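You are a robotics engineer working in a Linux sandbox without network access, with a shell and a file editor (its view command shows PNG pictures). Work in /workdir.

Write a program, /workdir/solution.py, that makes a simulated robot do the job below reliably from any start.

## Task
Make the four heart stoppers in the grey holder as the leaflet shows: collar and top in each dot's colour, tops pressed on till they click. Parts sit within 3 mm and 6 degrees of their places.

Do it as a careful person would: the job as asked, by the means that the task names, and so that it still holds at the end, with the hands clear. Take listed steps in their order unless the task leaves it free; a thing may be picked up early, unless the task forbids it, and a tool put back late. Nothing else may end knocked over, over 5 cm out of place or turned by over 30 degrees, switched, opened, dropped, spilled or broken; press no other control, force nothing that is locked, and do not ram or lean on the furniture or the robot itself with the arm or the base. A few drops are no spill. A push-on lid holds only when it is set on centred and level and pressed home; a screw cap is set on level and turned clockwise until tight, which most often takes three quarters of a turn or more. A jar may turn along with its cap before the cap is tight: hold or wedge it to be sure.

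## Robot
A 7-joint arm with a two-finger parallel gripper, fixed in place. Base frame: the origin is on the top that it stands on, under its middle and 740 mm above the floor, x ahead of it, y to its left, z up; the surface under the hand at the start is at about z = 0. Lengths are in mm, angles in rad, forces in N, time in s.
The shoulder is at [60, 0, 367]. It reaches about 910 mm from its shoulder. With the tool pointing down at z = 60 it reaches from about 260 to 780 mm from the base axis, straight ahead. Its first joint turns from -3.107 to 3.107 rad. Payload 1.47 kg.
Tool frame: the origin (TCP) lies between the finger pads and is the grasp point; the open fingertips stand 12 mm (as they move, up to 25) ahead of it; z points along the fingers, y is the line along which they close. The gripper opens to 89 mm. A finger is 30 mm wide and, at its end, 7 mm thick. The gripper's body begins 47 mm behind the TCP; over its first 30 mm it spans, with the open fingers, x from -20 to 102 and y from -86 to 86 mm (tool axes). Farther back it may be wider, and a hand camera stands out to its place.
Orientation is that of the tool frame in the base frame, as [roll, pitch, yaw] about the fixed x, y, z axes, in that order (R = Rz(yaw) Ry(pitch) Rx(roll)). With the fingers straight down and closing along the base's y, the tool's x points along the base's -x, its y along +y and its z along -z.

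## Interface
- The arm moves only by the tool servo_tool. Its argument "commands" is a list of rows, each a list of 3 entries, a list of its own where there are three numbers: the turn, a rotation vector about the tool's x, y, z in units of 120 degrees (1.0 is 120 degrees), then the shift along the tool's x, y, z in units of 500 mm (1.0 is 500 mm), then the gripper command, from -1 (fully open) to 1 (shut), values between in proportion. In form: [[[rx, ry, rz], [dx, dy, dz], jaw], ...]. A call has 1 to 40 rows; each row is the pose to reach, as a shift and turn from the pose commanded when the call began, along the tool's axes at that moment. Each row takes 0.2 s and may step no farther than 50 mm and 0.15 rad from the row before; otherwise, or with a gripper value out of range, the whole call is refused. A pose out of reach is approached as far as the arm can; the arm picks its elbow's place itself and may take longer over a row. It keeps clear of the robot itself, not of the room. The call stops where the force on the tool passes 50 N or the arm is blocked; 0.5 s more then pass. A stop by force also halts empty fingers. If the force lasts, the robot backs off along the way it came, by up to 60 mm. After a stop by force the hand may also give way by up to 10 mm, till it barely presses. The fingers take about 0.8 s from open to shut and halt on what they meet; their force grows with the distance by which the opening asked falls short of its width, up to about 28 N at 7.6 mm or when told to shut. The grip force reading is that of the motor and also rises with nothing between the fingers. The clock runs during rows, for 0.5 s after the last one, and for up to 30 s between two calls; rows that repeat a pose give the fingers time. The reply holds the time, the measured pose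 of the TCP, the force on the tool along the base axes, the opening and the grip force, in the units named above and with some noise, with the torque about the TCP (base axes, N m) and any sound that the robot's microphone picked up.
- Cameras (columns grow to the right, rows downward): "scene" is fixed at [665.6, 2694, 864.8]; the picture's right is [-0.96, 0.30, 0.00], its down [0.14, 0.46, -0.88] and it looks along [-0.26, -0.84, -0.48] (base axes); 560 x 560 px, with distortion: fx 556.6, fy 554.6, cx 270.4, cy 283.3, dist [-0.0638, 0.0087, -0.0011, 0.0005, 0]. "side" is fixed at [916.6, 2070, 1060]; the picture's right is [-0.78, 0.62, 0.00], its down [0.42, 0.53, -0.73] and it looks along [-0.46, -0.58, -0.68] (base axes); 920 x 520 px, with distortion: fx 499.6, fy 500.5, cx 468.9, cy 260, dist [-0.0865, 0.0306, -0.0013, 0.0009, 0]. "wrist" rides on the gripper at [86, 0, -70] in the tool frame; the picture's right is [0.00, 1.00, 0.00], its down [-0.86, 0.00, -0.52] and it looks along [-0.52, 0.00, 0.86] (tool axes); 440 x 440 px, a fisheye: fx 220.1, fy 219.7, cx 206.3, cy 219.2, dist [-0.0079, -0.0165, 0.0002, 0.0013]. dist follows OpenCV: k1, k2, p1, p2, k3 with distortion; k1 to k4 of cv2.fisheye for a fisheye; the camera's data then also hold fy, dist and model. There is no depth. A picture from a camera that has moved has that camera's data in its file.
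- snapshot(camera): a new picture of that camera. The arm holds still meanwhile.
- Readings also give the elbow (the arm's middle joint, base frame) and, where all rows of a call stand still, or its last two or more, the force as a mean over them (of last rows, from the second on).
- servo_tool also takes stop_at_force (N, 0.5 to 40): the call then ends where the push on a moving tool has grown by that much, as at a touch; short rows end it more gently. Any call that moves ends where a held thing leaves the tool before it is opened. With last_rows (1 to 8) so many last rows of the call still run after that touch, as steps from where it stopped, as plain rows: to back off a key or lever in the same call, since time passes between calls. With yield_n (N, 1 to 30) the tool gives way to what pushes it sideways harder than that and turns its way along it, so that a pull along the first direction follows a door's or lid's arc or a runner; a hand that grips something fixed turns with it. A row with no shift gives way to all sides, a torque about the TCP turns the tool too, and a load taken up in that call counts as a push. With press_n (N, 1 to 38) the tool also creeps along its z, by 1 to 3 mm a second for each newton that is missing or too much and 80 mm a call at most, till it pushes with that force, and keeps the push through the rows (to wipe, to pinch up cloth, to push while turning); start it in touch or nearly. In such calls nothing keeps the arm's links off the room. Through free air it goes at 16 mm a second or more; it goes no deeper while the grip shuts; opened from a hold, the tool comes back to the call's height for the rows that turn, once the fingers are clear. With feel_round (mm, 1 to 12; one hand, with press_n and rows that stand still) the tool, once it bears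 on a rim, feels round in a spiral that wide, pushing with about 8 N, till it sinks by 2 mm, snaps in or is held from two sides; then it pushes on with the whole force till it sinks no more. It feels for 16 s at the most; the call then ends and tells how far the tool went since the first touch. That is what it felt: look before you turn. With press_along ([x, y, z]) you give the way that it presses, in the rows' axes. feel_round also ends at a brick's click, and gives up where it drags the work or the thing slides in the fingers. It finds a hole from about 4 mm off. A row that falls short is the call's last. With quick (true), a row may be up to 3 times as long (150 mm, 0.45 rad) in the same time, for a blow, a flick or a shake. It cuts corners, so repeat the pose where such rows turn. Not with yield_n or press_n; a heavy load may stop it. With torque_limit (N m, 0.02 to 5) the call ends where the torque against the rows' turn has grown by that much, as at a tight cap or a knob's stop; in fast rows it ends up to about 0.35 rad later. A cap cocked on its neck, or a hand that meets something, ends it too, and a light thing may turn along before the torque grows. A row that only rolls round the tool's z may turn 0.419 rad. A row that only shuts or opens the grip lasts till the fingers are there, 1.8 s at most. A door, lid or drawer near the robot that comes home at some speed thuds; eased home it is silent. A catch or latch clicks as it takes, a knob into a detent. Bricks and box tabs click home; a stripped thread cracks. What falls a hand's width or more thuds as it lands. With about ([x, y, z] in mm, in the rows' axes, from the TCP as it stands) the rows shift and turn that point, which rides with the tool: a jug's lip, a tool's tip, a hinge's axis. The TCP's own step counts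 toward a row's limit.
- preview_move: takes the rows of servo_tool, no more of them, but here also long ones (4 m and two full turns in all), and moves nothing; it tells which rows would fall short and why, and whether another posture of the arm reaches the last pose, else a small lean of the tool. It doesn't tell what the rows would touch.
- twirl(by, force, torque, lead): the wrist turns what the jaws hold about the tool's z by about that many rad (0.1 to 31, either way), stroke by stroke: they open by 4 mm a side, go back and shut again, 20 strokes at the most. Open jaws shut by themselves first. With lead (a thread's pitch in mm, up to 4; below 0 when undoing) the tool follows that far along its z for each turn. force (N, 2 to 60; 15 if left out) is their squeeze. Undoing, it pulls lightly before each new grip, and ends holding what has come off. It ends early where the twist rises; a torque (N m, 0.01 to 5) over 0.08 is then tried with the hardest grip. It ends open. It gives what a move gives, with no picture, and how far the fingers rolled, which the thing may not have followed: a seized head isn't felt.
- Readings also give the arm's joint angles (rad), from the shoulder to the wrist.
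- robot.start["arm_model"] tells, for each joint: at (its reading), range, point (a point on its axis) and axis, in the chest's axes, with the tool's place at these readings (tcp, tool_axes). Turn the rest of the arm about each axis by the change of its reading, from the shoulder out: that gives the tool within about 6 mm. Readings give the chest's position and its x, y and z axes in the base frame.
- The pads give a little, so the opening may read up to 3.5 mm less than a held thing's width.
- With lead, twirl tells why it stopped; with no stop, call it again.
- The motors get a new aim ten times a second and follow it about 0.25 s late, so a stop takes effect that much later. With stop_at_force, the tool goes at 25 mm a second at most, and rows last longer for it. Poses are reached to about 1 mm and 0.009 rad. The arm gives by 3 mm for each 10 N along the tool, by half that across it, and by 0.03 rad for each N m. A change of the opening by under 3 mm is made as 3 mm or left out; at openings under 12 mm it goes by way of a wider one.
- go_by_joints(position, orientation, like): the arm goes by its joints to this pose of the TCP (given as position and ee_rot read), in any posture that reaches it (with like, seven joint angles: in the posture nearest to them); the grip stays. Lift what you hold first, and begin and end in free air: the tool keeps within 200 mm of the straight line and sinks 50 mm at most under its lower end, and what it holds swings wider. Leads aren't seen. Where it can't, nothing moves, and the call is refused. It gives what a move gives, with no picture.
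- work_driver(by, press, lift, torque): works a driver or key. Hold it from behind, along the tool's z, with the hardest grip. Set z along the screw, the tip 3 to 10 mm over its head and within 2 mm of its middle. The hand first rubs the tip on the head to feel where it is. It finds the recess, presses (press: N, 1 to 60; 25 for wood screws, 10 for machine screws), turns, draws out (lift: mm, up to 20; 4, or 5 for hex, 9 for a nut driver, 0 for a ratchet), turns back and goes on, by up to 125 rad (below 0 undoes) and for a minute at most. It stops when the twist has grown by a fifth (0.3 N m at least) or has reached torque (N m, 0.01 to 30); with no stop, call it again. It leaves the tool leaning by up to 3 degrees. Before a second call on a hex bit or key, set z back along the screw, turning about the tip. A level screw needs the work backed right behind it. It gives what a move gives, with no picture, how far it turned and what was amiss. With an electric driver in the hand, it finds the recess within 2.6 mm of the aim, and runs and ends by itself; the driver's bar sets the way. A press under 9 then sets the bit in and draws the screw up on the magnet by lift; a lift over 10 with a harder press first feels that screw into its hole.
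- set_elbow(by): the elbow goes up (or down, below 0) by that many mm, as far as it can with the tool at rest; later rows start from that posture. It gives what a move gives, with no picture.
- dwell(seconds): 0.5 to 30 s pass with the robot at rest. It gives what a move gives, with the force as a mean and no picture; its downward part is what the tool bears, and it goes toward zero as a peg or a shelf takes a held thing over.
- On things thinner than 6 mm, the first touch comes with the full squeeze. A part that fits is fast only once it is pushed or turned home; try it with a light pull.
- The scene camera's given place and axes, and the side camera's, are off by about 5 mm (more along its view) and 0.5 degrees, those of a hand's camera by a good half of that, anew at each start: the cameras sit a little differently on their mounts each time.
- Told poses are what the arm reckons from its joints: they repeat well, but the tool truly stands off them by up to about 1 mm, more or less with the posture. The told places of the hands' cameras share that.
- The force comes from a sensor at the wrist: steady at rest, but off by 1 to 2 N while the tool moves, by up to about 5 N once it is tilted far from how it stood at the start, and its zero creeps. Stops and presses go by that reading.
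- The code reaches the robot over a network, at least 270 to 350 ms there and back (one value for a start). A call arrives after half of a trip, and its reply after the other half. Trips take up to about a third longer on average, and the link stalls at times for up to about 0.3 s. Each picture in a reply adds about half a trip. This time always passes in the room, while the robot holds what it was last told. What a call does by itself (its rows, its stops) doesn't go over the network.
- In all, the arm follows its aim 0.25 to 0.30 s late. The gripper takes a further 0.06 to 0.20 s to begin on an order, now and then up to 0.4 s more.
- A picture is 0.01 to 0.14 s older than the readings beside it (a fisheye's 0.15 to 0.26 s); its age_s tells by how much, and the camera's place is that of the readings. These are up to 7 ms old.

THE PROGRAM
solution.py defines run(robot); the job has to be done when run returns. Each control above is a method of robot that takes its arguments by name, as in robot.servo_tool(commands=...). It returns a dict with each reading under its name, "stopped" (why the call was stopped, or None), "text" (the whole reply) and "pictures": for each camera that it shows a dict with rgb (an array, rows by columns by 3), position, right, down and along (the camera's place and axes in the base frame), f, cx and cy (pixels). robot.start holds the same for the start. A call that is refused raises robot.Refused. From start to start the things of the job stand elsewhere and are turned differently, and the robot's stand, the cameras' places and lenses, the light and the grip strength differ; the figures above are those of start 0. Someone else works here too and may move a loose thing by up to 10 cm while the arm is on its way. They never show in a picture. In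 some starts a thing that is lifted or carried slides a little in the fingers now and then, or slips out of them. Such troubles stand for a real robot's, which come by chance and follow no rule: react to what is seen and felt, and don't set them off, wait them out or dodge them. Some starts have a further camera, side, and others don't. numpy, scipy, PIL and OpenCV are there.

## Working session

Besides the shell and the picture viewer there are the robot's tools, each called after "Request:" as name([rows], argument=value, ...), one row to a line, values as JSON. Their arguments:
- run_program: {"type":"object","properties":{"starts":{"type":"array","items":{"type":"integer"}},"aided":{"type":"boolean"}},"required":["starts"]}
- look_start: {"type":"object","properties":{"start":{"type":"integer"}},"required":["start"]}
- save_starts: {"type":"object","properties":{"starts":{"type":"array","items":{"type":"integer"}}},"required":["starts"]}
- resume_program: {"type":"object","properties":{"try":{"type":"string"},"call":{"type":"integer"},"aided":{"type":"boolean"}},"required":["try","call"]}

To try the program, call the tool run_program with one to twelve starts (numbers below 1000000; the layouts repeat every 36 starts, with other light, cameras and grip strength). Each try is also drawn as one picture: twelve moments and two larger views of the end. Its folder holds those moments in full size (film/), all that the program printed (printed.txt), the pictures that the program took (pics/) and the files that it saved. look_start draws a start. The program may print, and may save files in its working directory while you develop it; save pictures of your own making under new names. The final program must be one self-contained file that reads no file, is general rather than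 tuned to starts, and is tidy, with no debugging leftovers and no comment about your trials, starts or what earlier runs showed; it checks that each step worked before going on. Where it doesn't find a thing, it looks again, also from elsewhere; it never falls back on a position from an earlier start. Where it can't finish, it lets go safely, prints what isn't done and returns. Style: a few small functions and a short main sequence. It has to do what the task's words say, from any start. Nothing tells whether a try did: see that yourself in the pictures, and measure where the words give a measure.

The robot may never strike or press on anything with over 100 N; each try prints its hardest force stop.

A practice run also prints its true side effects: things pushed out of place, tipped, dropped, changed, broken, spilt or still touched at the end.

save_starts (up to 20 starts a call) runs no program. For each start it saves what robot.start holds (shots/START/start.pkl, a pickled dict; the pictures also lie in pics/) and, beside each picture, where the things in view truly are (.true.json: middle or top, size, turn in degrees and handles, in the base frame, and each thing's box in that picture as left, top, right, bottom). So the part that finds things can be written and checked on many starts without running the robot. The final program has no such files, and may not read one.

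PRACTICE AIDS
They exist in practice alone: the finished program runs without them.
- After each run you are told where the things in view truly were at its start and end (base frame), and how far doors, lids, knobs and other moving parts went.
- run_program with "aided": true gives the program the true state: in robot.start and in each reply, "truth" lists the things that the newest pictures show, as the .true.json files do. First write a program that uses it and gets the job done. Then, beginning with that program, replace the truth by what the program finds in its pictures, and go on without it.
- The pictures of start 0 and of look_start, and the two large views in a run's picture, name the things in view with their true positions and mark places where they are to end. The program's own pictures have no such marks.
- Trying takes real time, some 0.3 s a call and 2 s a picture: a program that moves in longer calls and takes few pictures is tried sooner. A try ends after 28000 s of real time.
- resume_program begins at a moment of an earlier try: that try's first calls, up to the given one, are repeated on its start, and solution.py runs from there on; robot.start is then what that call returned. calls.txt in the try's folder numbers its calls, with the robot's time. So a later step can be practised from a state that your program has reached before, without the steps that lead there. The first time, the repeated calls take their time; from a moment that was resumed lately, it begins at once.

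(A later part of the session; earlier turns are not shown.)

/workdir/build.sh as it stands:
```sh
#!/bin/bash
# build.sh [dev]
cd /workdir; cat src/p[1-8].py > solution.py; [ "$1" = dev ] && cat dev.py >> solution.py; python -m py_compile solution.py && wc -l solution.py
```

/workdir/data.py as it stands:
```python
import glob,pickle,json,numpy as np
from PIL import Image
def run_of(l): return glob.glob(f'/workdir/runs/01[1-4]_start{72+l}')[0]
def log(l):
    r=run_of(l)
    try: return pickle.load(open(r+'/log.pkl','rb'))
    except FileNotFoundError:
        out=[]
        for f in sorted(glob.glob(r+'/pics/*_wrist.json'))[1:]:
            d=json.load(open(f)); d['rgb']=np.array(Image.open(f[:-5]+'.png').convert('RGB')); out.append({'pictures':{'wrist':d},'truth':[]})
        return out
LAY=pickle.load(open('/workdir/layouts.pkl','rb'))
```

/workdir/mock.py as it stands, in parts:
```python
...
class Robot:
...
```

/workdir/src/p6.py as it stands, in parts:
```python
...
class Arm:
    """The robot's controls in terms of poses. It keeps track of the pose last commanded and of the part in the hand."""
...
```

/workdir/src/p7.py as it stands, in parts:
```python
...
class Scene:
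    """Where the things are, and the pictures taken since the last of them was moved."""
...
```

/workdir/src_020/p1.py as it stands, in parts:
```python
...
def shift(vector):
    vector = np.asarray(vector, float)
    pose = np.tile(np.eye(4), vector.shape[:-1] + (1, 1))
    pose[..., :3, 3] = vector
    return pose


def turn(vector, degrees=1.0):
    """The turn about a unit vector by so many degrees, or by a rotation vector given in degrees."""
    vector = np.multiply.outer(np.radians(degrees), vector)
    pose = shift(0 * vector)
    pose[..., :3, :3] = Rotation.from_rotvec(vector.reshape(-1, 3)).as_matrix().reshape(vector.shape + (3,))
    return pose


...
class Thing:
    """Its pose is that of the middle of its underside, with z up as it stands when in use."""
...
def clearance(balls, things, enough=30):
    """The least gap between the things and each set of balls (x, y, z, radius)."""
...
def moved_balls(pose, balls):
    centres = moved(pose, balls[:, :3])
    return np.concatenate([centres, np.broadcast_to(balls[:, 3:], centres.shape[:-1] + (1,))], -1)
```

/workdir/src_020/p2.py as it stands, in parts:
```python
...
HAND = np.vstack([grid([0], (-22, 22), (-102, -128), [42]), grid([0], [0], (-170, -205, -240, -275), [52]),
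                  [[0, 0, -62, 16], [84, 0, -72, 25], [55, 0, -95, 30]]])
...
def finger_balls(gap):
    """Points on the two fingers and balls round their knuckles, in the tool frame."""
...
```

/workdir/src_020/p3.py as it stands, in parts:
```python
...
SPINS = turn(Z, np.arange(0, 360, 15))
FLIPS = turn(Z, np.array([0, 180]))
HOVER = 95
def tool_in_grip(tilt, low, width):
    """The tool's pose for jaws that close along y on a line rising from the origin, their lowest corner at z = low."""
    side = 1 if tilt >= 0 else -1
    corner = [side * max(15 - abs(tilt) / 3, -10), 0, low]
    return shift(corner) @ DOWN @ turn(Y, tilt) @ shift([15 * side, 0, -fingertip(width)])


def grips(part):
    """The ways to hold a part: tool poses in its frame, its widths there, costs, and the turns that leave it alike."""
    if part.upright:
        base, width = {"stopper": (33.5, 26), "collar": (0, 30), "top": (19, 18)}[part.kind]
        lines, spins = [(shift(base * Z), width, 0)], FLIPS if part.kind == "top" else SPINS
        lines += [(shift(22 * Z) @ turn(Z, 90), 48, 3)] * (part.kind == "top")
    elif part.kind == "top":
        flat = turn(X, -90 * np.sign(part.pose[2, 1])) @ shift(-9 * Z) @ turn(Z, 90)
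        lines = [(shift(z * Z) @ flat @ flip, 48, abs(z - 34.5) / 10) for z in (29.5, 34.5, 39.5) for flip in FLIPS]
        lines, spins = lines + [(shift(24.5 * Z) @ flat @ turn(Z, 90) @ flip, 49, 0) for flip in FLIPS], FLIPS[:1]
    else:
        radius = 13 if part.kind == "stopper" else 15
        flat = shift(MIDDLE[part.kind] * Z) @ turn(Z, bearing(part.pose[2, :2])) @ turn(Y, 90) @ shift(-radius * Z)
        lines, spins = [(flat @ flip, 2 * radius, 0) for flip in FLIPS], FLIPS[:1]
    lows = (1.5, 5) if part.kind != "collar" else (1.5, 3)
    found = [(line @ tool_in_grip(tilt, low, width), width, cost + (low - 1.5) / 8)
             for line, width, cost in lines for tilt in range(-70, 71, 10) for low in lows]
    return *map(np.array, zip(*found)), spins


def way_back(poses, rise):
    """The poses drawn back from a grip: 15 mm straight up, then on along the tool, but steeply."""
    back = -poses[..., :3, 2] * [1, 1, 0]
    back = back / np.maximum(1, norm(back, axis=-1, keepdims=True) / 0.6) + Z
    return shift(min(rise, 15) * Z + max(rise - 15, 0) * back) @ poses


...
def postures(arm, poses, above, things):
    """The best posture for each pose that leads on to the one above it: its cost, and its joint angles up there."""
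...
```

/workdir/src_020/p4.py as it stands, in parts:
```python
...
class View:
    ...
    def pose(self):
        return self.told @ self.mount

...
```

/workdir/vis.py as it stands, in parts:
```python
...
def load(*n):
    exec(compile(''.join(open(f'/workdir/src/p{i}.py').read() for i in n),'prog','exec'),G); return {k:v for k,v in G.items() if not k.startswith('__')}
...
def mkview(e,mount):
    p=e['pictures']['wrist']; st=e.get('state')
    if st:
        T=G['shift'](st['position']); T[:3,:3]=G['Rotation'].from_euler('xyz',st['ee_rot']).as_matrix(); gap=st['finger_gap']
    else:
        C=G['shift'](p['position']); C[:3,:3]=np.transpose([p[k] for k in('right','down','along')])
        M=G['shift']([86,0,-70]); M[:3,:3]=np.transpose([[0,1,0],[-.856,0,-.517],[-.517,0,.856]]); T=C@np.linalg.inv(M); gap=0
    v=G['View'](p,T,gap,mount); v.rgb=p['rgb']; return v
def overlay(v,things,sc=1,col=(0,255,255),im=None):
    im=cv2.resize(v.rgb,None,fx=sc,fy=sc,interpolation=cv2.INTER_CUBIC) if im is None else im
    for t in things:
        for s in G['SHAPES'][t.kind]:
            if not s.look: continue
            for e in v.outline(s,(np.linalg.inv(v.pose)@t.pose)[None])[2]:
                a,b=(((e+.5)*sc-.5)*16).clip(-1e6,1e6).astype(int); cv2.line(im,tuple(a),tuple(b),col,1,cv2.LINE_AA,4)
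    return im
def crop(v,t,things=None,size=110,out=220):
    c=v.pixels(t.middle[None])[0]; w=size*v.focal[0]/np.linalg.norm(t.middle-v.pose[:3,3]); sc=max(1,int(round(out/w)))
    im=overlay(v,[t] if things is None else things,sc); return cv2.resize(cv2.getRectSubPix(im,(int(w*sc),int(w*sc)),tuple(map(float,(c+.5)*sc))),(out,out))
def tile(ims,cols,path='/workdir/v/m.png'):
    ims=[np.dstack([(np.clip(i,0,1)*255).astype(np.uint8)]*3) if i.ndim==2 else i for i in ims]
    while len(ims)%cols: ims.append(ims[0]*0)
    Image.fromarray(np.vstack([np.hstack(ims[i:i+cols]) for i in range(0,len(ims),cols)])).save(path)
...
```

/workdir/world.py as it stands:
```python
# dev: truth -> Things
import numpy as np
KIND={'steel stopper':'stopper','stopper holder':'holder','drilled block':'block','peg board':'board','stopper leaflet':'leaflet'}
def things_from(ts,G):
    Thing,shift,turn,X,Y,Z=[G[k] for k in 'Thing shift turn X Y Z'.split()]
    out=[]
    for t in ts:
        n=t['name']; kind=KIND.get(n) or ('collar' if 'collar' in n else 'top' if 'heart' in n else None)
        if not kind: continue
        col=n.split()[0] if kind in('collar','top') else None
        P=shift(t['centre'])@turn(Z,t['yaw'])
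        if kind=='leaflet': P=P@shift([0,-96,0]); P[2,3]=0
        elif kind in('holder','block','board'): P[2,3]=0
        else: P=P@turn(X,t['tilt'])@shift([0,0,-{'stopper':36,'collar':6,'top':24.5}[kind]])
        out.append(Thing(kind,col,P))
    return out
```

View /workdir/runs/021_start6/pics/000_side.png

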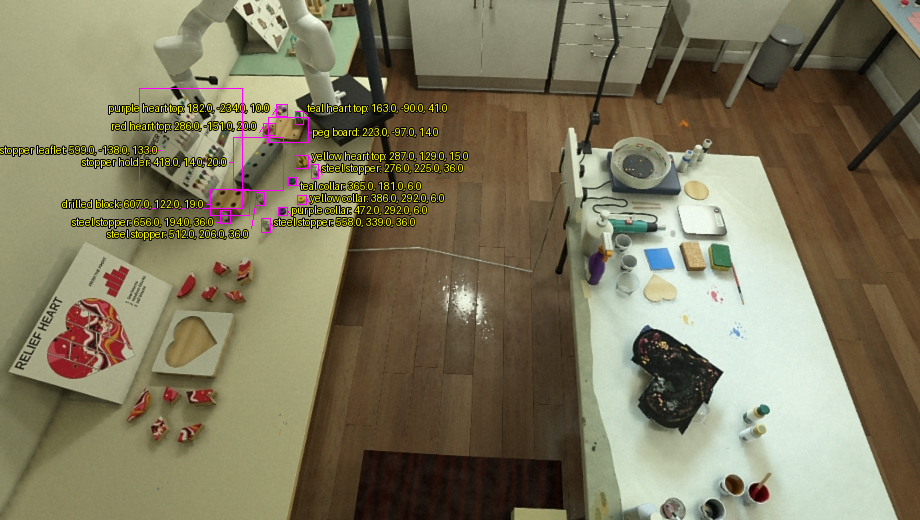

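View /workdir/runs/021_start6/pics/000_scene.png

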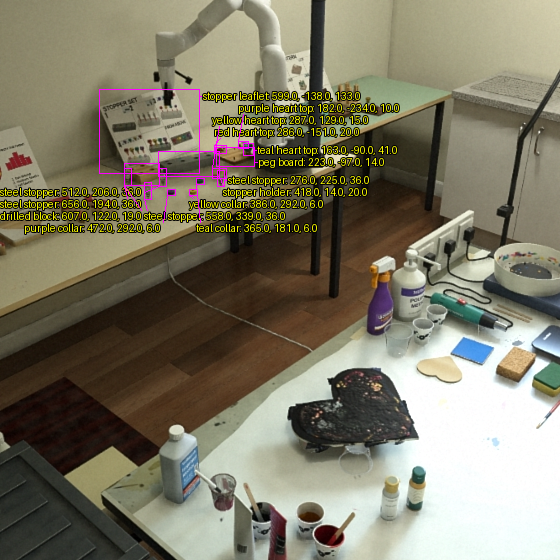

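```bash
cd /workdir && export OMP_NUM_THREADS=1 OPENBLAS_NUM_THREADS=1 && cat > t40.py <<'E'
import sys
sys.argv=['x']
exec(open('mock.py').read())
R=Robot(6); arm=Arm(R); sc=Scene(arm); sc.things+=R.th; sc.holder=R.H
part=[t for t in R.th if t.kind=='top' and t.colour=='teal'][0]
sc.things=[t for t in sc.things if t.kind not in('stopper','collar','top')]+[part]
holds,widths,costs,spins=grips(part)
others=sc.others(part)
for play in (18,10):
  for width in np.unique(widths):
    st=np.flatnonzero(widths==width)
    poses=(part.pose@spins[:,None]@holds[st]).reshape(-1,4,4)
    balls=np.vstack([finger_balls(width+play),HAND])
    G=np.array([clearance(moved_balls(way_back(poses,r),balls),others) for r in (0,6,18,40,65,HOVER)]).T
    Gc=np.array([clearance(moved_balls(way_back(poses,r)@inv(poses),part.balls),others) for r in (18,40,65,HOVER)]).T
    c,j=postures(arm,poses,way_back(poses,HOVER),others)
    for i in np.argsort(-G.min(1))[:10]:
        print(play,width,'z',poses[i][:3,2].round(2),'x',poses[i][:3,0].round(2),G[i],Gc[i],c[i].round(1),j[i].round(1))
E
python t40.py
```

```text
18 18 z [-0.5 -0.8 -0.3] x [-0.2 -0.3  0.9] [-2.1 -4.  -3.7  4.9 17.2 30. ] [ 6.4 13.6 24.1 30. ] inf [ 0.9  0.3 -0.4  2.7 -0.4  1.3  2.9]
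18 18 z [-0.5 -0.8 -0.3] x [-0.2 -0.3  0.9] [-3.  -4.7 -3.7  5.2 18.  30. ] [ 6.4 13.6 24.1 30. ] inf [ 0.9  0.3 -0.4  2.7 -0.4  1.4  3. ]
18 18 z [-0.5 -0.7 -0.5] x [-0.3 -0.4  0.9] [-4.5 -5.3 -4.5  4.3 19.  30. ] [ 6.4 13.6 24.1 30. ] inf [ 0.9  0.1 -0.4  2.8 -0.4  1.3  3. ]
18 18 z [-0.5 -0.7 -0.5] x [-0.3 -0.4  0.9] [-4.5 -5.3 -4.5  4.7 19.6 30. ] [ 6.4 13.6 24.1 30. ] inf [ 0.9  0.1 -0.4  2.8 -0.4  1.3  3. ]
18 18 z [-0.4 -0.6 -0.6] x [ 0.3  0.5 -0.8] [-7.6 -7.5 -5.5  4.5 17.7 27.5] [ 6.4 13.6 24.1 30. ] 1.2 [ 0.2 -0.1  0.2  2.9 -0.4  1.2 -0.3]
18 18 z [-0.4 -0.6 -0.6] x [ 0.3  0.5 -0.8] [-7.6 -7.6 -5.5  2.1 17.7 27.5] [ 6.4 13.6 24.1 30. ] 1.2 [ 0.2 -0.1  0.2  2.9 -0.5  1.2 -0.2]
18 18 z [-0.4 -0.6 -0.6] x [-0.3 -0.5  0.8] [-7.6 -7.6 -5.5  2.1 17.7 27.5] [ 6.4 13.6 24.1 30. ] inf [ 0.7 -0.1 -0.3  2.9 -0.5  1.2  2.9]
18 18 z [-0.4 -0.6 -0.6] x [-0.3 -0.5  0.8] [-7.6 -7.5 -5.5  4.5 17.7 27.5] [ 6.4 13.6 24.1 30. ] inf [ 0.7 -0.1 -0.3  2.9 -0.5  1.2  2.9]
18 18 z [-0.5 -0.7 -0.5] x [ 0.3  0.4 -0.9] [-10.   -5.3  -4.5   4.7  19.6  30. ] [ 6.4 13.6 24.1 30. ] 0.8 [ 0.4  0.1  0.1  2.8 -0.5  1.3 -0.1]
18 18 z [-0.3 -0.4 -0.9] x [ 0.5  0.7 -0.5] [-10.8  -7.9  -7.6   0.6  11.3  15.3] [ 6.2 12.2 21.7 30. ] inf [ 0.1 -0.7  0.1  3.1 -0.3  1.1 -0.6]
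18 48 z [-0.3  0.2 -0.9] x [ 0.8 -0.5 -0.3] [-5.6 -5.1 -5.4 -4.3 18.2 30. ] [ 6.2 12.6 22.3 30. ] inf [-0.7 -0.5  0.   3.  -0.   1.  -0.1]
18 48 z [-0.3  0.2 -0.9] x [ 0.8 -0.5 -0.3] [-5.6 -4.3 -5.4 -3.  21.3 30. ] [ 6.2 12.6 22.3 30. ] inf [-0.7 -0.5  0.   3.  -0.   1.  -0.1]
18 48 z [-0.4  0.3 -0.9] x [-0.7  0.5  0.5] [-1.7 -4.4 -6.  -1.5 23.8 30. ] [ 6.6 15.9 28.3 30. ] inf [-0.6 -0.2 -0.1  2.8 -0.1  1.1  3. ]
18 48 z [-0.4  0.3 -0.9] x [ 0.7 -0.5 -0.5] [-1.7 -4.4 -6.  -1.5 23.8 30. ] [ 6.6 15.9 28.3 30. ] 1.3 [-0.7 -0.2  0.   2.8 -0.   1.1 -0. ]
18 48 z [-0.3  0.2 -0.9] x [-0.8  0.5  0.3] [-6.8 -6.8 -5.8 -4.3  9.9 19.9] [ 6.2 12.6 22.3 30. ] inf [-0.8 -0.5  0.2  3.   0.1  1.   3. ]
18 48 z [-0.3  0.2 -0.9] x [-0.8  0.5  0.3] [-6.8 -6.8 -5.8 -3.   9.9 19.9] [ 6.2 12.6 22.3 30. ] inf [-0.9 -0.5  0.2  3.   0.1  1.   3. ]
18 48 z [-0.8  0.5 -0.3] x [-0.3  0.2  0.9] [-0.2 -5.4 -7.2  6.4 15.  12.5] [ 6.9 18.  30.  30. ] inf [-0.3  0.5 -0.3  2.2  0.1  1.6  3. ]
18 48 z [-0.7  0.5 -0.5] x [-0.4  0.3  0.9] [-1.6 -3.7 -8.6  5.7 29.4 30. ] [ 6.9 18.  30.  30. ] inf [-0.2  0.4 -0.4  2.3  0.1  1.5  3. ]
18 48 z [-0.7  0.5 -0.5] x [-0.4  0.3  0.9] [-1.6 -7.2 -8.6  7.3 30.  30. ] [ 6.9 18.  30.  30. ] inf [-0.2  0.4 -0.4  2.3  0.   1.5  3. ]
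18 48 z [-0.8  0.5 -0.3] x [-0.3  0.2  0.9] [-2.9 -8.7 -7.2  8.2 16.5 14. ] [ 6.9 18.  30.  30. ] inf [-0.3  0.5 -0.3  2.2  0.1  1.6  3. ]
10 18 z [-0.5 -0.8 -0.3] x [-0.2 -0.3  0.9] [ 0.6 -1.3 -0.6  7.9 20.3 30. ] [ 6.4 13.6 24.1 30. ] inf [ 0.9  0.3 -0.4  2.7 -0.4  1.3  2.9]
10 18 z [-0.5 -0.8 -0.3] x [-0.2 -0.3  0.9] [-0.9 -1.6 -0.6  7.9 20.7 30. ] [ 6.4 13.6 24.1 30. ] inf [ 0.9  0.3 -0.4  2.7 -0.4  1.4  3. ]
10 18 z [-0.5 -0.7 -0.5] x [-0.3 -0.4  0.9] [-1.4 -2.2 -1.4  6.5 21.8 30. ] [ 6.4 13.6 24.1 30. ] inf [ 0.9  0.1 -0.4  2.8 -0.4  1.3  3. ]
10 18 z [-0.5 -0.7 -0.5] x [-0.3 -0.4  0.9] [-2.2 -2.4 -1.4  7.8 22.3 30. ] [ 6.4 13.6 24.1 30. ] inf [ 0.9  0.1 -0.4  2.8 -0.4  1.3  3. ]
10 18 z [-0.4 -0.6 -0.6] x [ 0.3  0.5 -0.8] [-4.5 -4.5 -2.4  6.3 20.8 30. ] [ 6.4 13.6 24.1 30. ] 1.2 [ 0.2 -0.1  0.2  2.9 -0.4  1.2 -0.3]
10 18 z [-0.4 -0.6 -0.6] x [ 0.3  0.5 -0.8] [-4.5 -4.5 -2.4  5.2 20.8 30. ] [ 6.4 13.6 24.1 30. ] 1.2 [ 0.2 -0.1  0.2  2.9 -0.5  1.2 -0.2]
10 18 z [-0.4 -0.6 -0.6] x [-0.3 -0.5  0.8] [-4.5 -4.5 -2.4  5.2 20.8 30. ] [ 6.4 13.6 24.1 30. ] inf [ 0.7 -0.1 -0.3  2.9 -0.5  1.2  2.9]
10 18 z [-0.4 -0.6 -0.6] x [-0.3 -0.5  0.8] [-4.5 -4.5 -2.4  6.3 20.8 30. ] [ 6.4 13.6 24.1 30. ] inf [ 0.7 -0.1 -0.3  2.9 -0.5  1.2  2.9]
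10 18 z [-0.3 -0.5 -0.8] x [-0.4 -0.6  0.6] [-8.2 -7.3 -3.4  5.  17.1 26.9] [ 6.4 13.6 24.1 30. ] inf [ 0.3 -0.4  0.   3.  -0.5  1.1  2.8]
10 18 z [-0.3 -0.5 -0.8] x [-0.4 -0.6  0.6] [-8.2 -5.2 -3.4  5.  17.1 26.9] [ 6.4 13.6 24.1 30. ] inf [ 0.3 -0.4  0.1  3.  -0.4  1.1  2.8]
10 48 z [-0.8  0.5 -0.3] x [-0.3  0.2  0.9] [-2.  -4.8 -6.4  6.9 15.  12.5] [ 6.9 18.  30.  30. ] inf [-0.3  0.5 -0.3  2.2  0.1  1.6  3. ]
10 48 z [-0.7  0.5 -0.5] x [-0.4  0.3  0.9] [-4.  -6.3 -7.7  7.6 29.8 30. ] [ 6.9 18.  30.  30. ] inf [-0.2  0.4 -0.4  2.3  0.   1.5  3. ]
10 48 z [-0.7  0.5 -0.5] x [-0.4  0.3  0.9] [-2.8 -4.  -7.7  6.6 28.3 30. ] [ 6.9 18.  30.  30. ] inf [-0.2  0.4 -0.4  2.3  0.1  1.5  3. ]
10 48 z [-0.4  0.3 -0.9] x [-0.7  0.5  0.5] [-3.6 -3.6 -7.7 -0.  23.8 30. ] [ 6.6 15.9 28.3 30. ] inf [-0.6 -0.2 -0.1  2.8 -0.1  1.1  3. ]
10 48 z [-0.4  0.3 -0.9] x [ 0.7 -0.5 -0.5] [-3.6 -3.6 -7.7 -0.  23.8 30. ] [ 6.6 15.9 28.3 30. ] 1.3 [-0.7 -0.2  0.   2.8 -0.   1.1 -0. ]
10 48 z [-0.8  0.5 -0.3] x [-0.3  0.2  0.9] [-2.3 -7.9 -6.4  8.5 16.5 14. ] [ 6.9 18.  30.  30. ] inf [-0.3  0.5 -0.3  2.2  0.1  1.6  3. ]
10 48 z [-0.4  0.3 -0.9] x [ 0.7 -0.5 -0.5] [-3.6 -6.3 -8.  -0.  26.2 30. ] [ 6.6 15.9 28.3 30. ] 1.3 [-0.7 -0.2  0.   2.8 -0.   1.1 -0. ]
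10 48 z [-0.4  0.3 -0.9] x [-0.7  0.5  0.5] [-3.6 -6.3 -8.  -0.  26.2 30. ] [ 6.6 15.9 28.3 30. ] inf [-0.6 -0.2 -0.   2.8 -0.   1.1  3. ]
10 48 z [-0.5  0.3 -0.8] x [-0.6  0.4  0.6] [-0.6 -5.8 -8.6  2.  28.4 30. ] [ 6.9 18.  30.  30. ] inf [-0.3  0.  -0.3  2.6 -0.   1.2  3. ]
10 48 z [-0.5  0.3 -0.8] x [ 0.6 -0.4 -0.6] [-0.6 -5.8 -8.6  2.  28.4 30. ] [ 6.9 18.  30.  30. ] 0.7 [-0.6  0.   0.   2.6 -0.   1.2 -0. ]
```

```bash
cd /workdir && export OMP_NUM_THREADS=1 OPENBLAS_NUM_THREADS=1 && cat vis.py; cat mont.py; python - <<'E'
from data import *
import numpy as np
L=log(6)
for i,e in enumerate(L):
    p=e['pictures']['wrist']; print(i,np.round(p['position']),np.round(p['along'],2))
E
```

```text
import pickle,sys,time,numpy as np,cv2
from PIL import Image
from data import *
from world import things_from
G={}
def load(*n):
    exec(compile(''.join(open(f'/workdir/src/p{i}.py').read() for i in n),'prog','exec'),G); return {k:v for k,v in G.items() if not k.startswith('__')}
np.set_printoptions(precision=2,suppress=True,linewidth=200)
def mkview(e,mount):
    p=e['pictures']['wrist']; st=e.get('state')
    if st:
        T=G['shift'](st['position']); T[:3,:3]=G['Rotation'].from_euler('xyz',st['ee_rot']).as_matrix(); gap=st['finger_gap']
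    else:
        C=G['shift'](p['position']); C[:3,:3]=np.transpose([p[k] for k in('right','down','along')])
        M=G['shift']([86,0,-70]); M[:3,:3]=np.transpose([[0,1,0],[-.856,0,-.517],[-.517,0,.856]]); T=C@np.linalg.inv(M); gap=0
    v=G['View'](p,T,gap,mount); v.rgb=p['rgb']; return v
def overlay(v,things,sc=1,col=(0,255,255),im=None):
    im=cv2.resize(v.rgb,None,fx=sc,fy=sc,interpolation=cv2.INTER_CUBIC) if im is None else im
    for t in things:
        for s in G['SHAPES'][t.kind]:
            if not s.look: continue
            for e in v.outline(s,(np.linalg.inv(v.pose)@t.pose)[None])[2]:
                a,b=(((e+.5)*sc-.5)*16).clip(-1e6,1e6).astype(int); cv2.line(im,tuple(a),tuple(b),col,1,cv2.LINE_AA,4)
    return im
def crop(v,t,things=None,size=110,out=220):
    c=v.pixels(t.middle[None])[0]; w=size*v.focal[0]/np.linalg.norm(t.middle-v.pose[:3,3]); sc=max(1,int(round(out/w)))
    im=overlay(v,[t] if things is None else things,sc); return cv2.resize(cv2.getRectSubPix(im,(int(w*sc),int(w*sc)),tuple(map(float,(c+.5)*sc))),(out,out))
def tile(ims,cols,path='/workdir/v/m.png'):
    ims=[np.dstack([(np.clip(i,0,1)*255).astype(np.uint8)]*3) if i.ndim==2 else i for i in ims]
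    while len(ims)%cols: ims.append(ims[0]*0)
    Image.fromarray(np.vstack([np.hstack(ims[i:i+cols]) for i in range(0,len(ims),cols)])).save(path)
def label(im,s): im=np.ascontiguousarray(im); cv2.putText(im,s,(2,12),0,.4,(255,255,255),1,cv2.LINE_AA); return im
import sys,glob
from PIL import Image,ImageDraw
def mont(files,out,cols=3,scale=1.0,crop=None,labels=None):
    ims=[Image.open(f).convert('RGB') for f in files]
    if crop: ims=[i.crop(crop) for i in ims]
    w,h=[int(v*scale) for v in ims[0].size]
    M=Image.new('RGB',(w*cols,h*((len(ims)+cols-1)//cols)))
    for k,(i,f) in enumerate(zip(ims,files)):
        i=i.resize((w,h),Image.BICUBIC); ImageDraw.Draw(i).text((3,3),(labels[k]+' ' if labels else '')+f.split('/')[-1][:24],fill=(0,255,255))
        M.paste(i,(w*(k%cols),h*(k//cols)))
    M.save(out)
if __name__=='__main__':
    d=sys.argv[1]; cols=int(sys.argv[2]); sc=float(sys.argv[3]); fs=sorted(glob.glob(d+'/pics/*_wrist.png'),key=lambda f:int(f.split('/')[-1].split('_')[0]))
    mont([fs[int(n)] for n in sys.argv[4:]],'/workdir/v/m.png',cols,sc,labels=['p'+n for n in sys.argv[4:]])
0 [-158. -300.  400.] [ 0.48 -0.2  -0.86]
1 [ -10. -363.  399.] [ 0.52  0.02 -0.85]
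2 [ 150. -359.  399.] [ 0.46  0.24 -0.86]
3 [ 293. -288.  399.] [ 0.32  0.41 -0.86]
4 [ 393. -162.  400.] [ 0.11  0.5  -0.86]
5 [429.  -6. 399.] [-0.11  0.5  -0.86]
6 [397. 151. 399.] [-0.31  0.41 -0.86]
7 [303. 280. 399.] [-0.46  0.24 -0.86]
8 [162. 357. 399.] [-0.52  0.02 -0.86]
9 [  3. 366. 399.] [-0.48 -0.2  -0.86]
10 [381. -27. 219.] [ 0.35  0.38 -0.86]
11 [460. -24. 219.] [-0.38  0.35 -0.86]
12 [457.  55. 219.] [-0.35 -0.38 -0.86]
13 [377.  53. 219.] [ 0.38 -0.35 -0.86]
14 [583. 308. 319.] [ 0.2  -0.48 -0.86]
15 [446. 468. 319.] [ 0.35 -0.38 -0.86]
```

```bash
cd /workdir && export OMP_NUM_THREADS=1 OPENBLAS_NUM_THREADS=1 && cat > t41.py <<'E'
from vis import *
globals().update(load(1,2,3,4,5))
L=log(6); cal=pickle.load(open('v/cal6.pkl','rb'))
th=[t for t in things_from(LAY[6],G) if t.kind in('top','board')]+[Thing('stand',None,np.eye(4))]
ims=[]
for i in (2,3,4,5):
    v=mkview(L[i],cal[0]); ims.append(crop(v,[t for t in th if t.colour=='teal'][0],th,size=400,out=520))
tile(ims,2)
E
python t41.py
```

```text
(no output)
```

View /workdir/v/m.png

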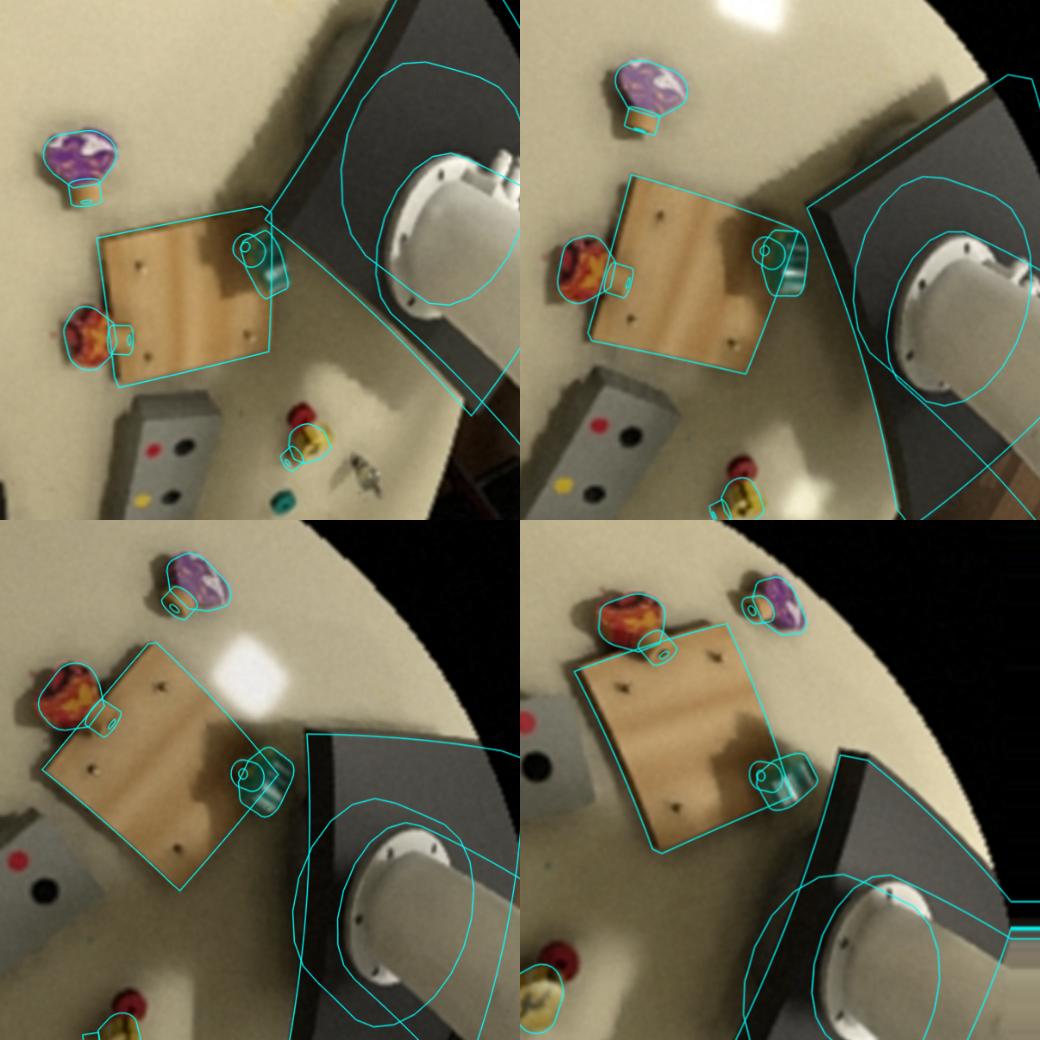

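```bash
cd /workdir && export OMP_NUM_THREADS=1 OPENBLAS_NUM_THREADS=1 && cat > t40.py <<'E'
import sys
sys.argv=['x']
exec(open('mock.py').read())
R=Robot(6); arm=Arm(R); sc=Scene(arm); sc.things+=R.th; sc.holder=R.H
part=[t for t in R.th if t.kind=='top' and t.colour=='teal'][0]
sc.things=[t for t in sc.things if t.kind not in('stopper','collar','top')]+[part]
others=sc.others(part)
for off,yaw,z in [(10,0,19),(14,0,19),(10,0,27),(0,15,19),(8,10,19)]:
  holds=np.array([shift([x,0,z])@turn(Z,a)@tool_in_grip(t,l,18) for x in {-off,off} for a in {-yaw,yaw} for t in range(-70,71,10) for l in (1.5,5)])
  for play in (18,10):
    width=18+yaw*.55
    poses=(part.pose@FLIPS[:,None]@holds).reshape(-1,4,4)
    balls=np.vstack([finger_balls(width+play),HAND])
    G=np.array([clearance(moved_balls(way_back(poses,r),balls),others) for r in (0,6,18,29,40,52,65,HOVER)]).T
    c,j=postures(arm,poses,way_back(poses,HOVER),others)
    for i in np.argsort(-G.min(1)+100*~np.isfinite(c))[:2]:
        print(off,yaw,z,play,width,'z',poses[i][:3,2].round(2),'x',poses[i][:3,0].round(2),G[i],c[i].round(1),j[i].round(1))
E
python t40.py
```

```text
10 0 19 18 18.0 z [-0.4 -0.6 -0.6] x [ 0.3  0.5 -0.8] [-2.2 -2.2 -0.1  3.5  7.5 15.6 23.2 30. ] 1.1 [ 0.3 -0.1  0.2  2.9 -0.4  1.2 -0.2]
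10 0 19 18 18.0 z [-0.4 -0.6 -0.6] x [ 0.3  0.5 -0.8] [-2.2 -2.2 -0.1  3.5  8.5 17.  23.2 30. ] 1.1 [ 0.3 -0.1  0.2  2.9 -0.4  1.2 -0.2]
10 0 19 10 18.0 z [-0.4 -0.6 -0.6] x [ 0.3  0.5 -0.8] [ 1.   1.   3.1  6.6 10.7 18.3 26.3 30. ] 1.1 [ 0.3 -0.1  0.2  2.9 -0.4  1.2 -0.2]
10 0 19 10 18.0 z [-0.4 -0.6 -0.6] x [ 0.3  0.5 -0.8] [ 1.   1.   3.1  6.6 11.2 19.8 26.3 30. ] 1.1 [ 0.3 -0.1  0.2  2.9 -0.4  1.2 -0.2]
14 0 19 18 18.0 z [-0.4 -0.6 -0.6] x [ 0.3  0.5 -0.8] [-0.  -0.   2.1  5.7 10.5 18.9 25.3 30. ] 1.1 [ 0.3 -0.1  0.2  2.8 -0.4  1.2 -0.2]
14 0 19 18 18.0 z [-0.4 -0.6 -0.6] x [ 0.3  0.5 -0.8] [-0.  -0.   2.1  5.7  9.7 17.6 25.3 30. ] 1.1 [ 0.3 -0.1  0.2  2.8 -0.4  1.2 -0.2]
14 0 19 10 18.0 z [-0.4 -0.6 -0.6] x [ 0.3  0.5 -0.8] [ 3.1  3.1  5.2  8.8 13.1 21.8 28.5 30. ] 1.1 [ 0.3 -0.1  0.2  2.8 -0.4  1.2 -0.2]
14 0 19 10 18.0 z [-0.4 -0.6 -0.6] x [ 0.3  0.5 -0.8] [ 3.1  3.1  5.2  8.8 12.9 20.2 28.5 30. ] 1.1 [ 0.3 -0.1  0.2  2.8 -0.4  1.2 -0.2]
10 0 27 18 18.0 z [-0.5 -0.7 -0.5] x [ 0.3  0.4 -0.9] [-0.1 -0.1  0.9  5.9 12.2 19.5 26.3 30. ] 0.7 [ 0.4  0.1  0.1  2.7 -0.4  1.3 -0.2]
10 0 27 18 18.0 z [-0.5 -0.7 -0.5] x [ 0.3  0.4 -0.9] [-0.6 -0.1  0.9  4.5 11.2 18.2 26.3 30. ] 0.7 [ 0.4  0.1  0.1  2.7 -0.5  1.3 -0.1]
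10 0 27 10 18.0 z [-0.5 -0.7 -0.5] x [ 0.3  0.4 -0.9] [ 1.8  3.   4.   8.4 15.3 22.2 29.4 30. ] 0.7 [ 0.4  0.1  0.1  2.7 -0.4  1.3 -0.2]
10 0 27 10 18.0 z [-0.4 -0.6 -0.6] x [ 0.3  0.5 -0.8] [ 1.   2.1  3.1  7.1 14.5 22.  26.3 30. ] 1.2 [ 0.3 -0.2  0.2  2.9 -0.4  1.2 -0.3]
0 15 19 18 26.25 z [-0.5 -0.4 -0.8] x [ 0.6  0.5 -0.6] [-1.  -2.7 -5.8 -2.3  2.6 12.3 25.2 30. ] 1.6 [-0.  -0.2  0.2  2.9 -0.4  1.1 -0.3]
0 15 19 18 26.25 z [-0.6 -0.5 -0.6] x [ 0.5  0.4 -0.8] [ 1.3 -4.7 -6.8 -1.9  3.1 13.9 25.5 30. ] 0.9 [ 0.1 -0.   0.1  2.8 -0.4  1.2 -0.2]
0 15 19 10 26.25 z [-0.6 -0.5 -0.6] x [ 0.5  0.4 -0.8] [-1.7 -3.5 -4.6  0.3  6.5 17.2 29.  30. ] 0.9 [ 0.1 -0.   0.1  2.8 -0.4  1.2 -0.2]
0 15 19 10 26.25 z [-0.6 -0.5 -0.6] x [ 0.5  0.4 -0.8] [ 1.8 -3.5 -4.6  0.3  5.2 15.6 27.3 30. ] 0.9 [ 0.1 -0.   0.1  2.8 -0.4  1.2 -0.2]
8 10 19 18 23.5 z [-0.5 -0.6 -0.6] x [ 0.4  0.5 -0.8] [ 1.5 -2.  -2.3  2.2  6.7 16.5 27.4 30. ] 0.9 [ 0.2 -0.   0.1  2.8 -0.4  1.2 -0.2]
8 10 19 18 23.5 z [-0.5 -0.6 -0.6] x [ 0.4  0.5 -0.8] [-2.  -2.  -2.3  2.2  7.9 18.  29.2 30. ] 0.9 [ 0.2 -0.1  0.1  2.8 -0.4  1.2 -0.2]
8 10 19 10 23.5 z [-0.5 -0.6 -0.6] x [ 0.4  0.5 -0.8] [ 2.   0.5  0.2  4.7  9.2 18.5 29.5 30. ] 0.9 [ 0.2 -0.   0.1  2.8 -0.4  1.2 -0.2]
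8 10 19 10 23.5 z [-0.5 -0.6 -0.6] x [ 0.4  0.5 -0.8] [ 0.5  0.2  0.2  4.7 10.  20.1 30.  30. ] 0.9 [ 0.2 -0.1  0.1  2.8 -0.4  1.2 -0.2]
```

```bash
cd /workdir && export OMP_NUM_THREADS=1 OPENBLAS_NUM_THREADS=1 && python - <<'E'
s=open('src/p3.py').read()
old=s[s.index("    if part.upright:\n        base, width"):s.index("    elif part.kind == \"top\":")]
new='''    if part.upright and part.kind == "top":
        lines = [(shift(19 * Z), 18, 0), *[(shift([x, 0, 25]), 18, 4) for x in (-13, 13)], (shift(22 * Z) @ turn(Z, 90), 48, 3)]
        spins = FLIPS
    elif part.upright:
        lines, spins = [(shift(33.5 * Z), 26, 0) if part.kind == "stopper" else (np.eye(4), 30, 0)], SPINS
'''
s=s.replace(old,new)
open('src/p3.py','w').write(s)
E
(python mock.py -v 6 > /tmp/m1.txt 2>&1 &  python mock.py 0 1 2 > /tmp/m2.txt 2>&1; wait); tail -8 /tmp/m1.txt; head -40 /tmp/m2.txt; ./build.sh dev
```

```text
   pick teal collar [365. 181.   6.] cost 1.7 w30/48 tilt 10
   pick purple collar [472. 292.   6.] cost 1.2 w30/48 tilt 0
   pick teal top [163. -90.  41.] cost 11.8 w18/28 tilt 60
   pick yellow top [308.  384.   24.5] cost 1.4 w18/36 tilt 10
   pick red top [468.  192.   24.5] cost 1.6 w18/36 tilt 10
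   pick purple top [ 276.  -352.    24.5] cost 1.2 w18/36 tilt 0
All four heart stoppers are made.
   picks 16 calls 272 t 42
layout 0
   pick red top [557.  80.  10.] cost 13.7 w48/58 tilt 13
   pick teal top [515.  30.  10.] cost 9.8 w49/67 tilt 10
All four heart stoppers are made.
   picks 18 calls 285 t 47
layout 1
   route None [[311, 245, 156], [275, 267, 237], [259, 305, 285], [303, 306, 464], [400, 158, 316], [271, 189, 131]] 0.5
Setback: none of the parts needed next can be found and gripped
Setback: none of the parts needed next can be found and gripped
Setback: none of the parts needed next can be found and gripped
Setback: none of the parts needed next can be found and gripped
Setback: none of the parts needed next can be found and gripped
Setback: none of the parts needed next can be found and gripped
Setback: none of the parts needed next can be found and gripped
Setback: none of the parts needed next can be found and gripped
Setback: none of the parts needed next can be found and gripped
Setback: none of the parts needed next can be found and gripped
Setback: none of the parts needed next can be found and gripped
Setback: none of the parts needed next can be found and gripped
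Setback: none of the parts needed next can be found and gripped
Setback: none of the parts needed next can be found and gripped
Setback: none of the parts needed next can be found and gripped
Setback: none of the parts needed next can be found and gripped
Setback: none of the parts needed next can be found and gripped
Setback: none of the parts needed next can be found and gripped
Setback: none of the parts needed next can be found and gripped
Setback: none of the parts needed next can be found and gripped
Setback: none of the parts needed next can be found and gripped
Not done: stopper at hole 4, collar at hole 1, collar at hole 2, collar at hole 3, collar at hole 4, top at hole 1, top at hole 2, top at hole 3, top at hole 4
   picks 7 calls 479 t 42
layout 2
All four heart stoppers are made.
   picks 17 calls 289 t 51
1435 solution.py
```

```bash
cd /workdir && export OMP_NUM_THREADS=1 OPENBLAS_NUM_THREADS=1 && python - <<'E'
from data import *
for o in LAY[1]: print(o['name'],o['centre'],o.get('yaw'),o.get('tilt'),o.get('size'))
L=log(1)
for i,e in enumerate(L):
    p=e['pictures']['wrist']; print(i,np.round(p['position']),np.round(p['along'],2))
E
python mock.py -v 1 | head -12
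```

```text
stopper holder [159.0, 384.0, 20.0] -91.0 0 [252.0, 74.0, 40.0]
steel stopper [412.0, 668.0, 36.0] -169.0 0 [26.0, 26.0, 72.0]
red collar [-46.0, 510.0, 6.0] -72.0 0 [30.0, 30.0, 12.0]
steel stopper [259.0, 499.0, 36.0] 112.0 0 [26.0, 26.0, 72.0]
yellow collar [259.0, 774.0, 6.0] -90.0 0 [30.0, 30.0, 12.0]
steel stopper [81.0, 537.0, 36.0] 37.0 0 [26.0, 26.0, 72.0]
teal collar [292.0, 350.0, 6.0] -128.0 0 [30.0, 30.0, 12.0]
steel stopper [87.0, 422.0, 36.0] -77.0 0 [26.0, 26.0, 72.0]
purple collar [122.0, 654.0, 6.0] 12.0 0 [30.0, 30.0, 12.0]
red heart top [215.0, 184.0, 26.0] 37.0 93 [48.0, 22.0, 49.0]
yellow heart top [31.0, 394.0, 10.0] -123.0 93 [48.0, 22.0, 49.0]
teal heart top [301.0, 145.0, 10.0] -43.0 93 [48.0, 22.0, 49.0]
purple heart top [260.0, 245.0, 16.0] 11.0 77 [48.0, 22.0, 49.0]
peg board [176.0, 167.0, 14.0] -91.0 0 [128.0, 140.0, 27.0]
stopper leaflet [432.0, 400.0, 133.0] -90.0 0 [420.0, 193.0, 265.0]
drilled block [243.0, 615.0, 19.0] -90.0 0 [100.0, 108.0, 38.0]
poured panel [250.0, -410.0, 52.0] -90.0 3 [75.0, 4.0, 88.0]
medium poured block [174.0, 922.0, 16.0] -110.0 0 [35.0, 57.0, 31.0]
tall poured block [78.0, 925.0, 21.0] 10.0 0 [35.0, 95.0, 42.0]
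0 [-158.  299.  399.] [ 0.48  0.19 -0.86]
1 [-12. 363. 399.] [ 0.52 -0.02 -0.86]
2 [149. 359. 400.] [ 0.46 -0.24 -0.86]
3 [292. 287. 399.] [ 0.31 -0.41 -0.86]
4 [393. 162. 399.] [ 0.11 -0.5  -0.86]
5 [429.   5. 399.] [-0.11 -0.51 -0.85]
6 [ 397. -151.  399.] [-0.32 -0.41 -0.85]
7 [ 302. -280.  400.] [-0.46 -0.24 -0.86]
8 [ 161. -356.  399.] [-0.52 -0.03 -0.86]
9 [   1. -366.  399.] [-0.48  0.2  -0.86]
10 [187. 335. 219.] [-0.26  0.44 -0.86]
11 [207. 412. 220.] [-0.45 -0.26 -0.86]
12 [130. 432. 220.] [ 0.26 -0.45 -0.86]
13 [110. 356. 220.] [ 0.44  0.26 -0.86]
14 [293. 560. 319.] [-0.5   0.13 -0.86]
15 [ 88. 606. 320.] [-0.51 -0.05 -0.86]
layout 1
   route None [[-78, -333, 330], [-34, -312, 317], [179, 361, 207], [144, 410, 170]] 0.5
   pick stopper [259. 499.  41.] cost 1.6 w26/44 tilt 0
   pick stopper [ 81. 537.  41.] cost 1.7 w26/44 tilt 0
   pick stopper [ 87. 422.  41.] cost 2.4 w26/44 tilt 0
   pick red top [215. 184.  26.] cost 5.0 w48/66 tilt 43
   route red top [[253, 133, 140], [252, 208, 163], [89, 553, 164], [72, 576, 134]] 0.6
   pick purple top [260. 245.  16.] cost 6.5 w48/66 tilt 57
   route None [[311, 245, 156], [201, 289, 275], [270, 316, 270], [271, 189, 131]] 0.2
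   pick yellow top [ 31. 394.  10.] cost 5.1 w48/66 tilt 13
   route yellow top [[6, 410, 122], [65, 395, 118], [-105, 416, 261], [-163, 399, 130]] 0.1
   route None [[337, 181, 150], [247, 97, 146], [330, 105, 152], [337, 109, 150]] 0.7Traceback (most recent call last):
  File "/workdir/mock.py", line 93, in <module>
    print('   picks',R.picks,'calls',R.n,'t',round(time.time()-t0),flush=True)
    ~~~~~^^^^^^^^^^^^^^^^^^^^^^^^^^^^^^^^^^^^^^^^^^^^^^^^^^^^^^^^^^^^^^^^^^^^^
BrokenPipeError: [Errno 32] Broken pipe
Exception ignored on flushing sys.stdout:
BrokenPipeError: [Errno 32] Broken pipe
```

Request:
look_start(start=1)

```text
clock: 0.0
position: [323.8, 267.5, 313.9]
ee_rot: [-3.142, 0.0, -3.142]
force: [0.0, 0.0, 0.0]
wrist_torque: [0.0, 0.0, 0.0]
finger_gap: 88.7
grasp_force: 0.1
joint angles: [0.703, -0.302, 0.084, 2.388, 0.028, 1.054, -2.372]
elbow: [29.0, -20.9, 661.9]
chest position: [0.1, 0.2, 366.9]
chest axes: [[1.0, -0.0002, 0.0], [0.0002, 1.0, 0.0], [0.0, 0.0, 1.0]]
pictures: runs/022_start1/pics/000_scene.png, runs/022_start1/pics/000_wrist.png, runs/022_start1/pics/000_side.png
```

```bash
cd /workdir && export OMP_NUM_THREADS=1 OPENBLAS_NUM_THREADS=1 && cat > t41.py <<'E'
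from vis import *
globals().update(load(1,2,3,4,5))
L=log(1); cal=pickle.load(open('v/cal1.pkl','rb'))
T=things_from(LAY[1],G); print(cal[2].pose if hasattr(cal[2],'pose') else cal[2]); print([t.pose for t in T if t.kind=='leaflet'])
th=[t for t in T if t.kind in('stopper','leaflet','block')]
ims=[]
for i in (1,2,14,15):
    v=mkview(L[i],cal[0]); ims.append(overlay(v,th))
tile(ims,2)
E
python t41.py
```

```text
[[ -0.     1.     0.   336.02]
 [ -1.    -0.     0.   399.41]
 [  0.     0.     1.     0.  ]
 [  0.     0.     0.     1.  ]]
[array([[  0.,   1.,   0., 336.],
       [ -1.,   0.,   0., 400.],
       [  0.,   0.,   1.,   0.],
       [  0.,   0.,   0.,   1.]])]
```

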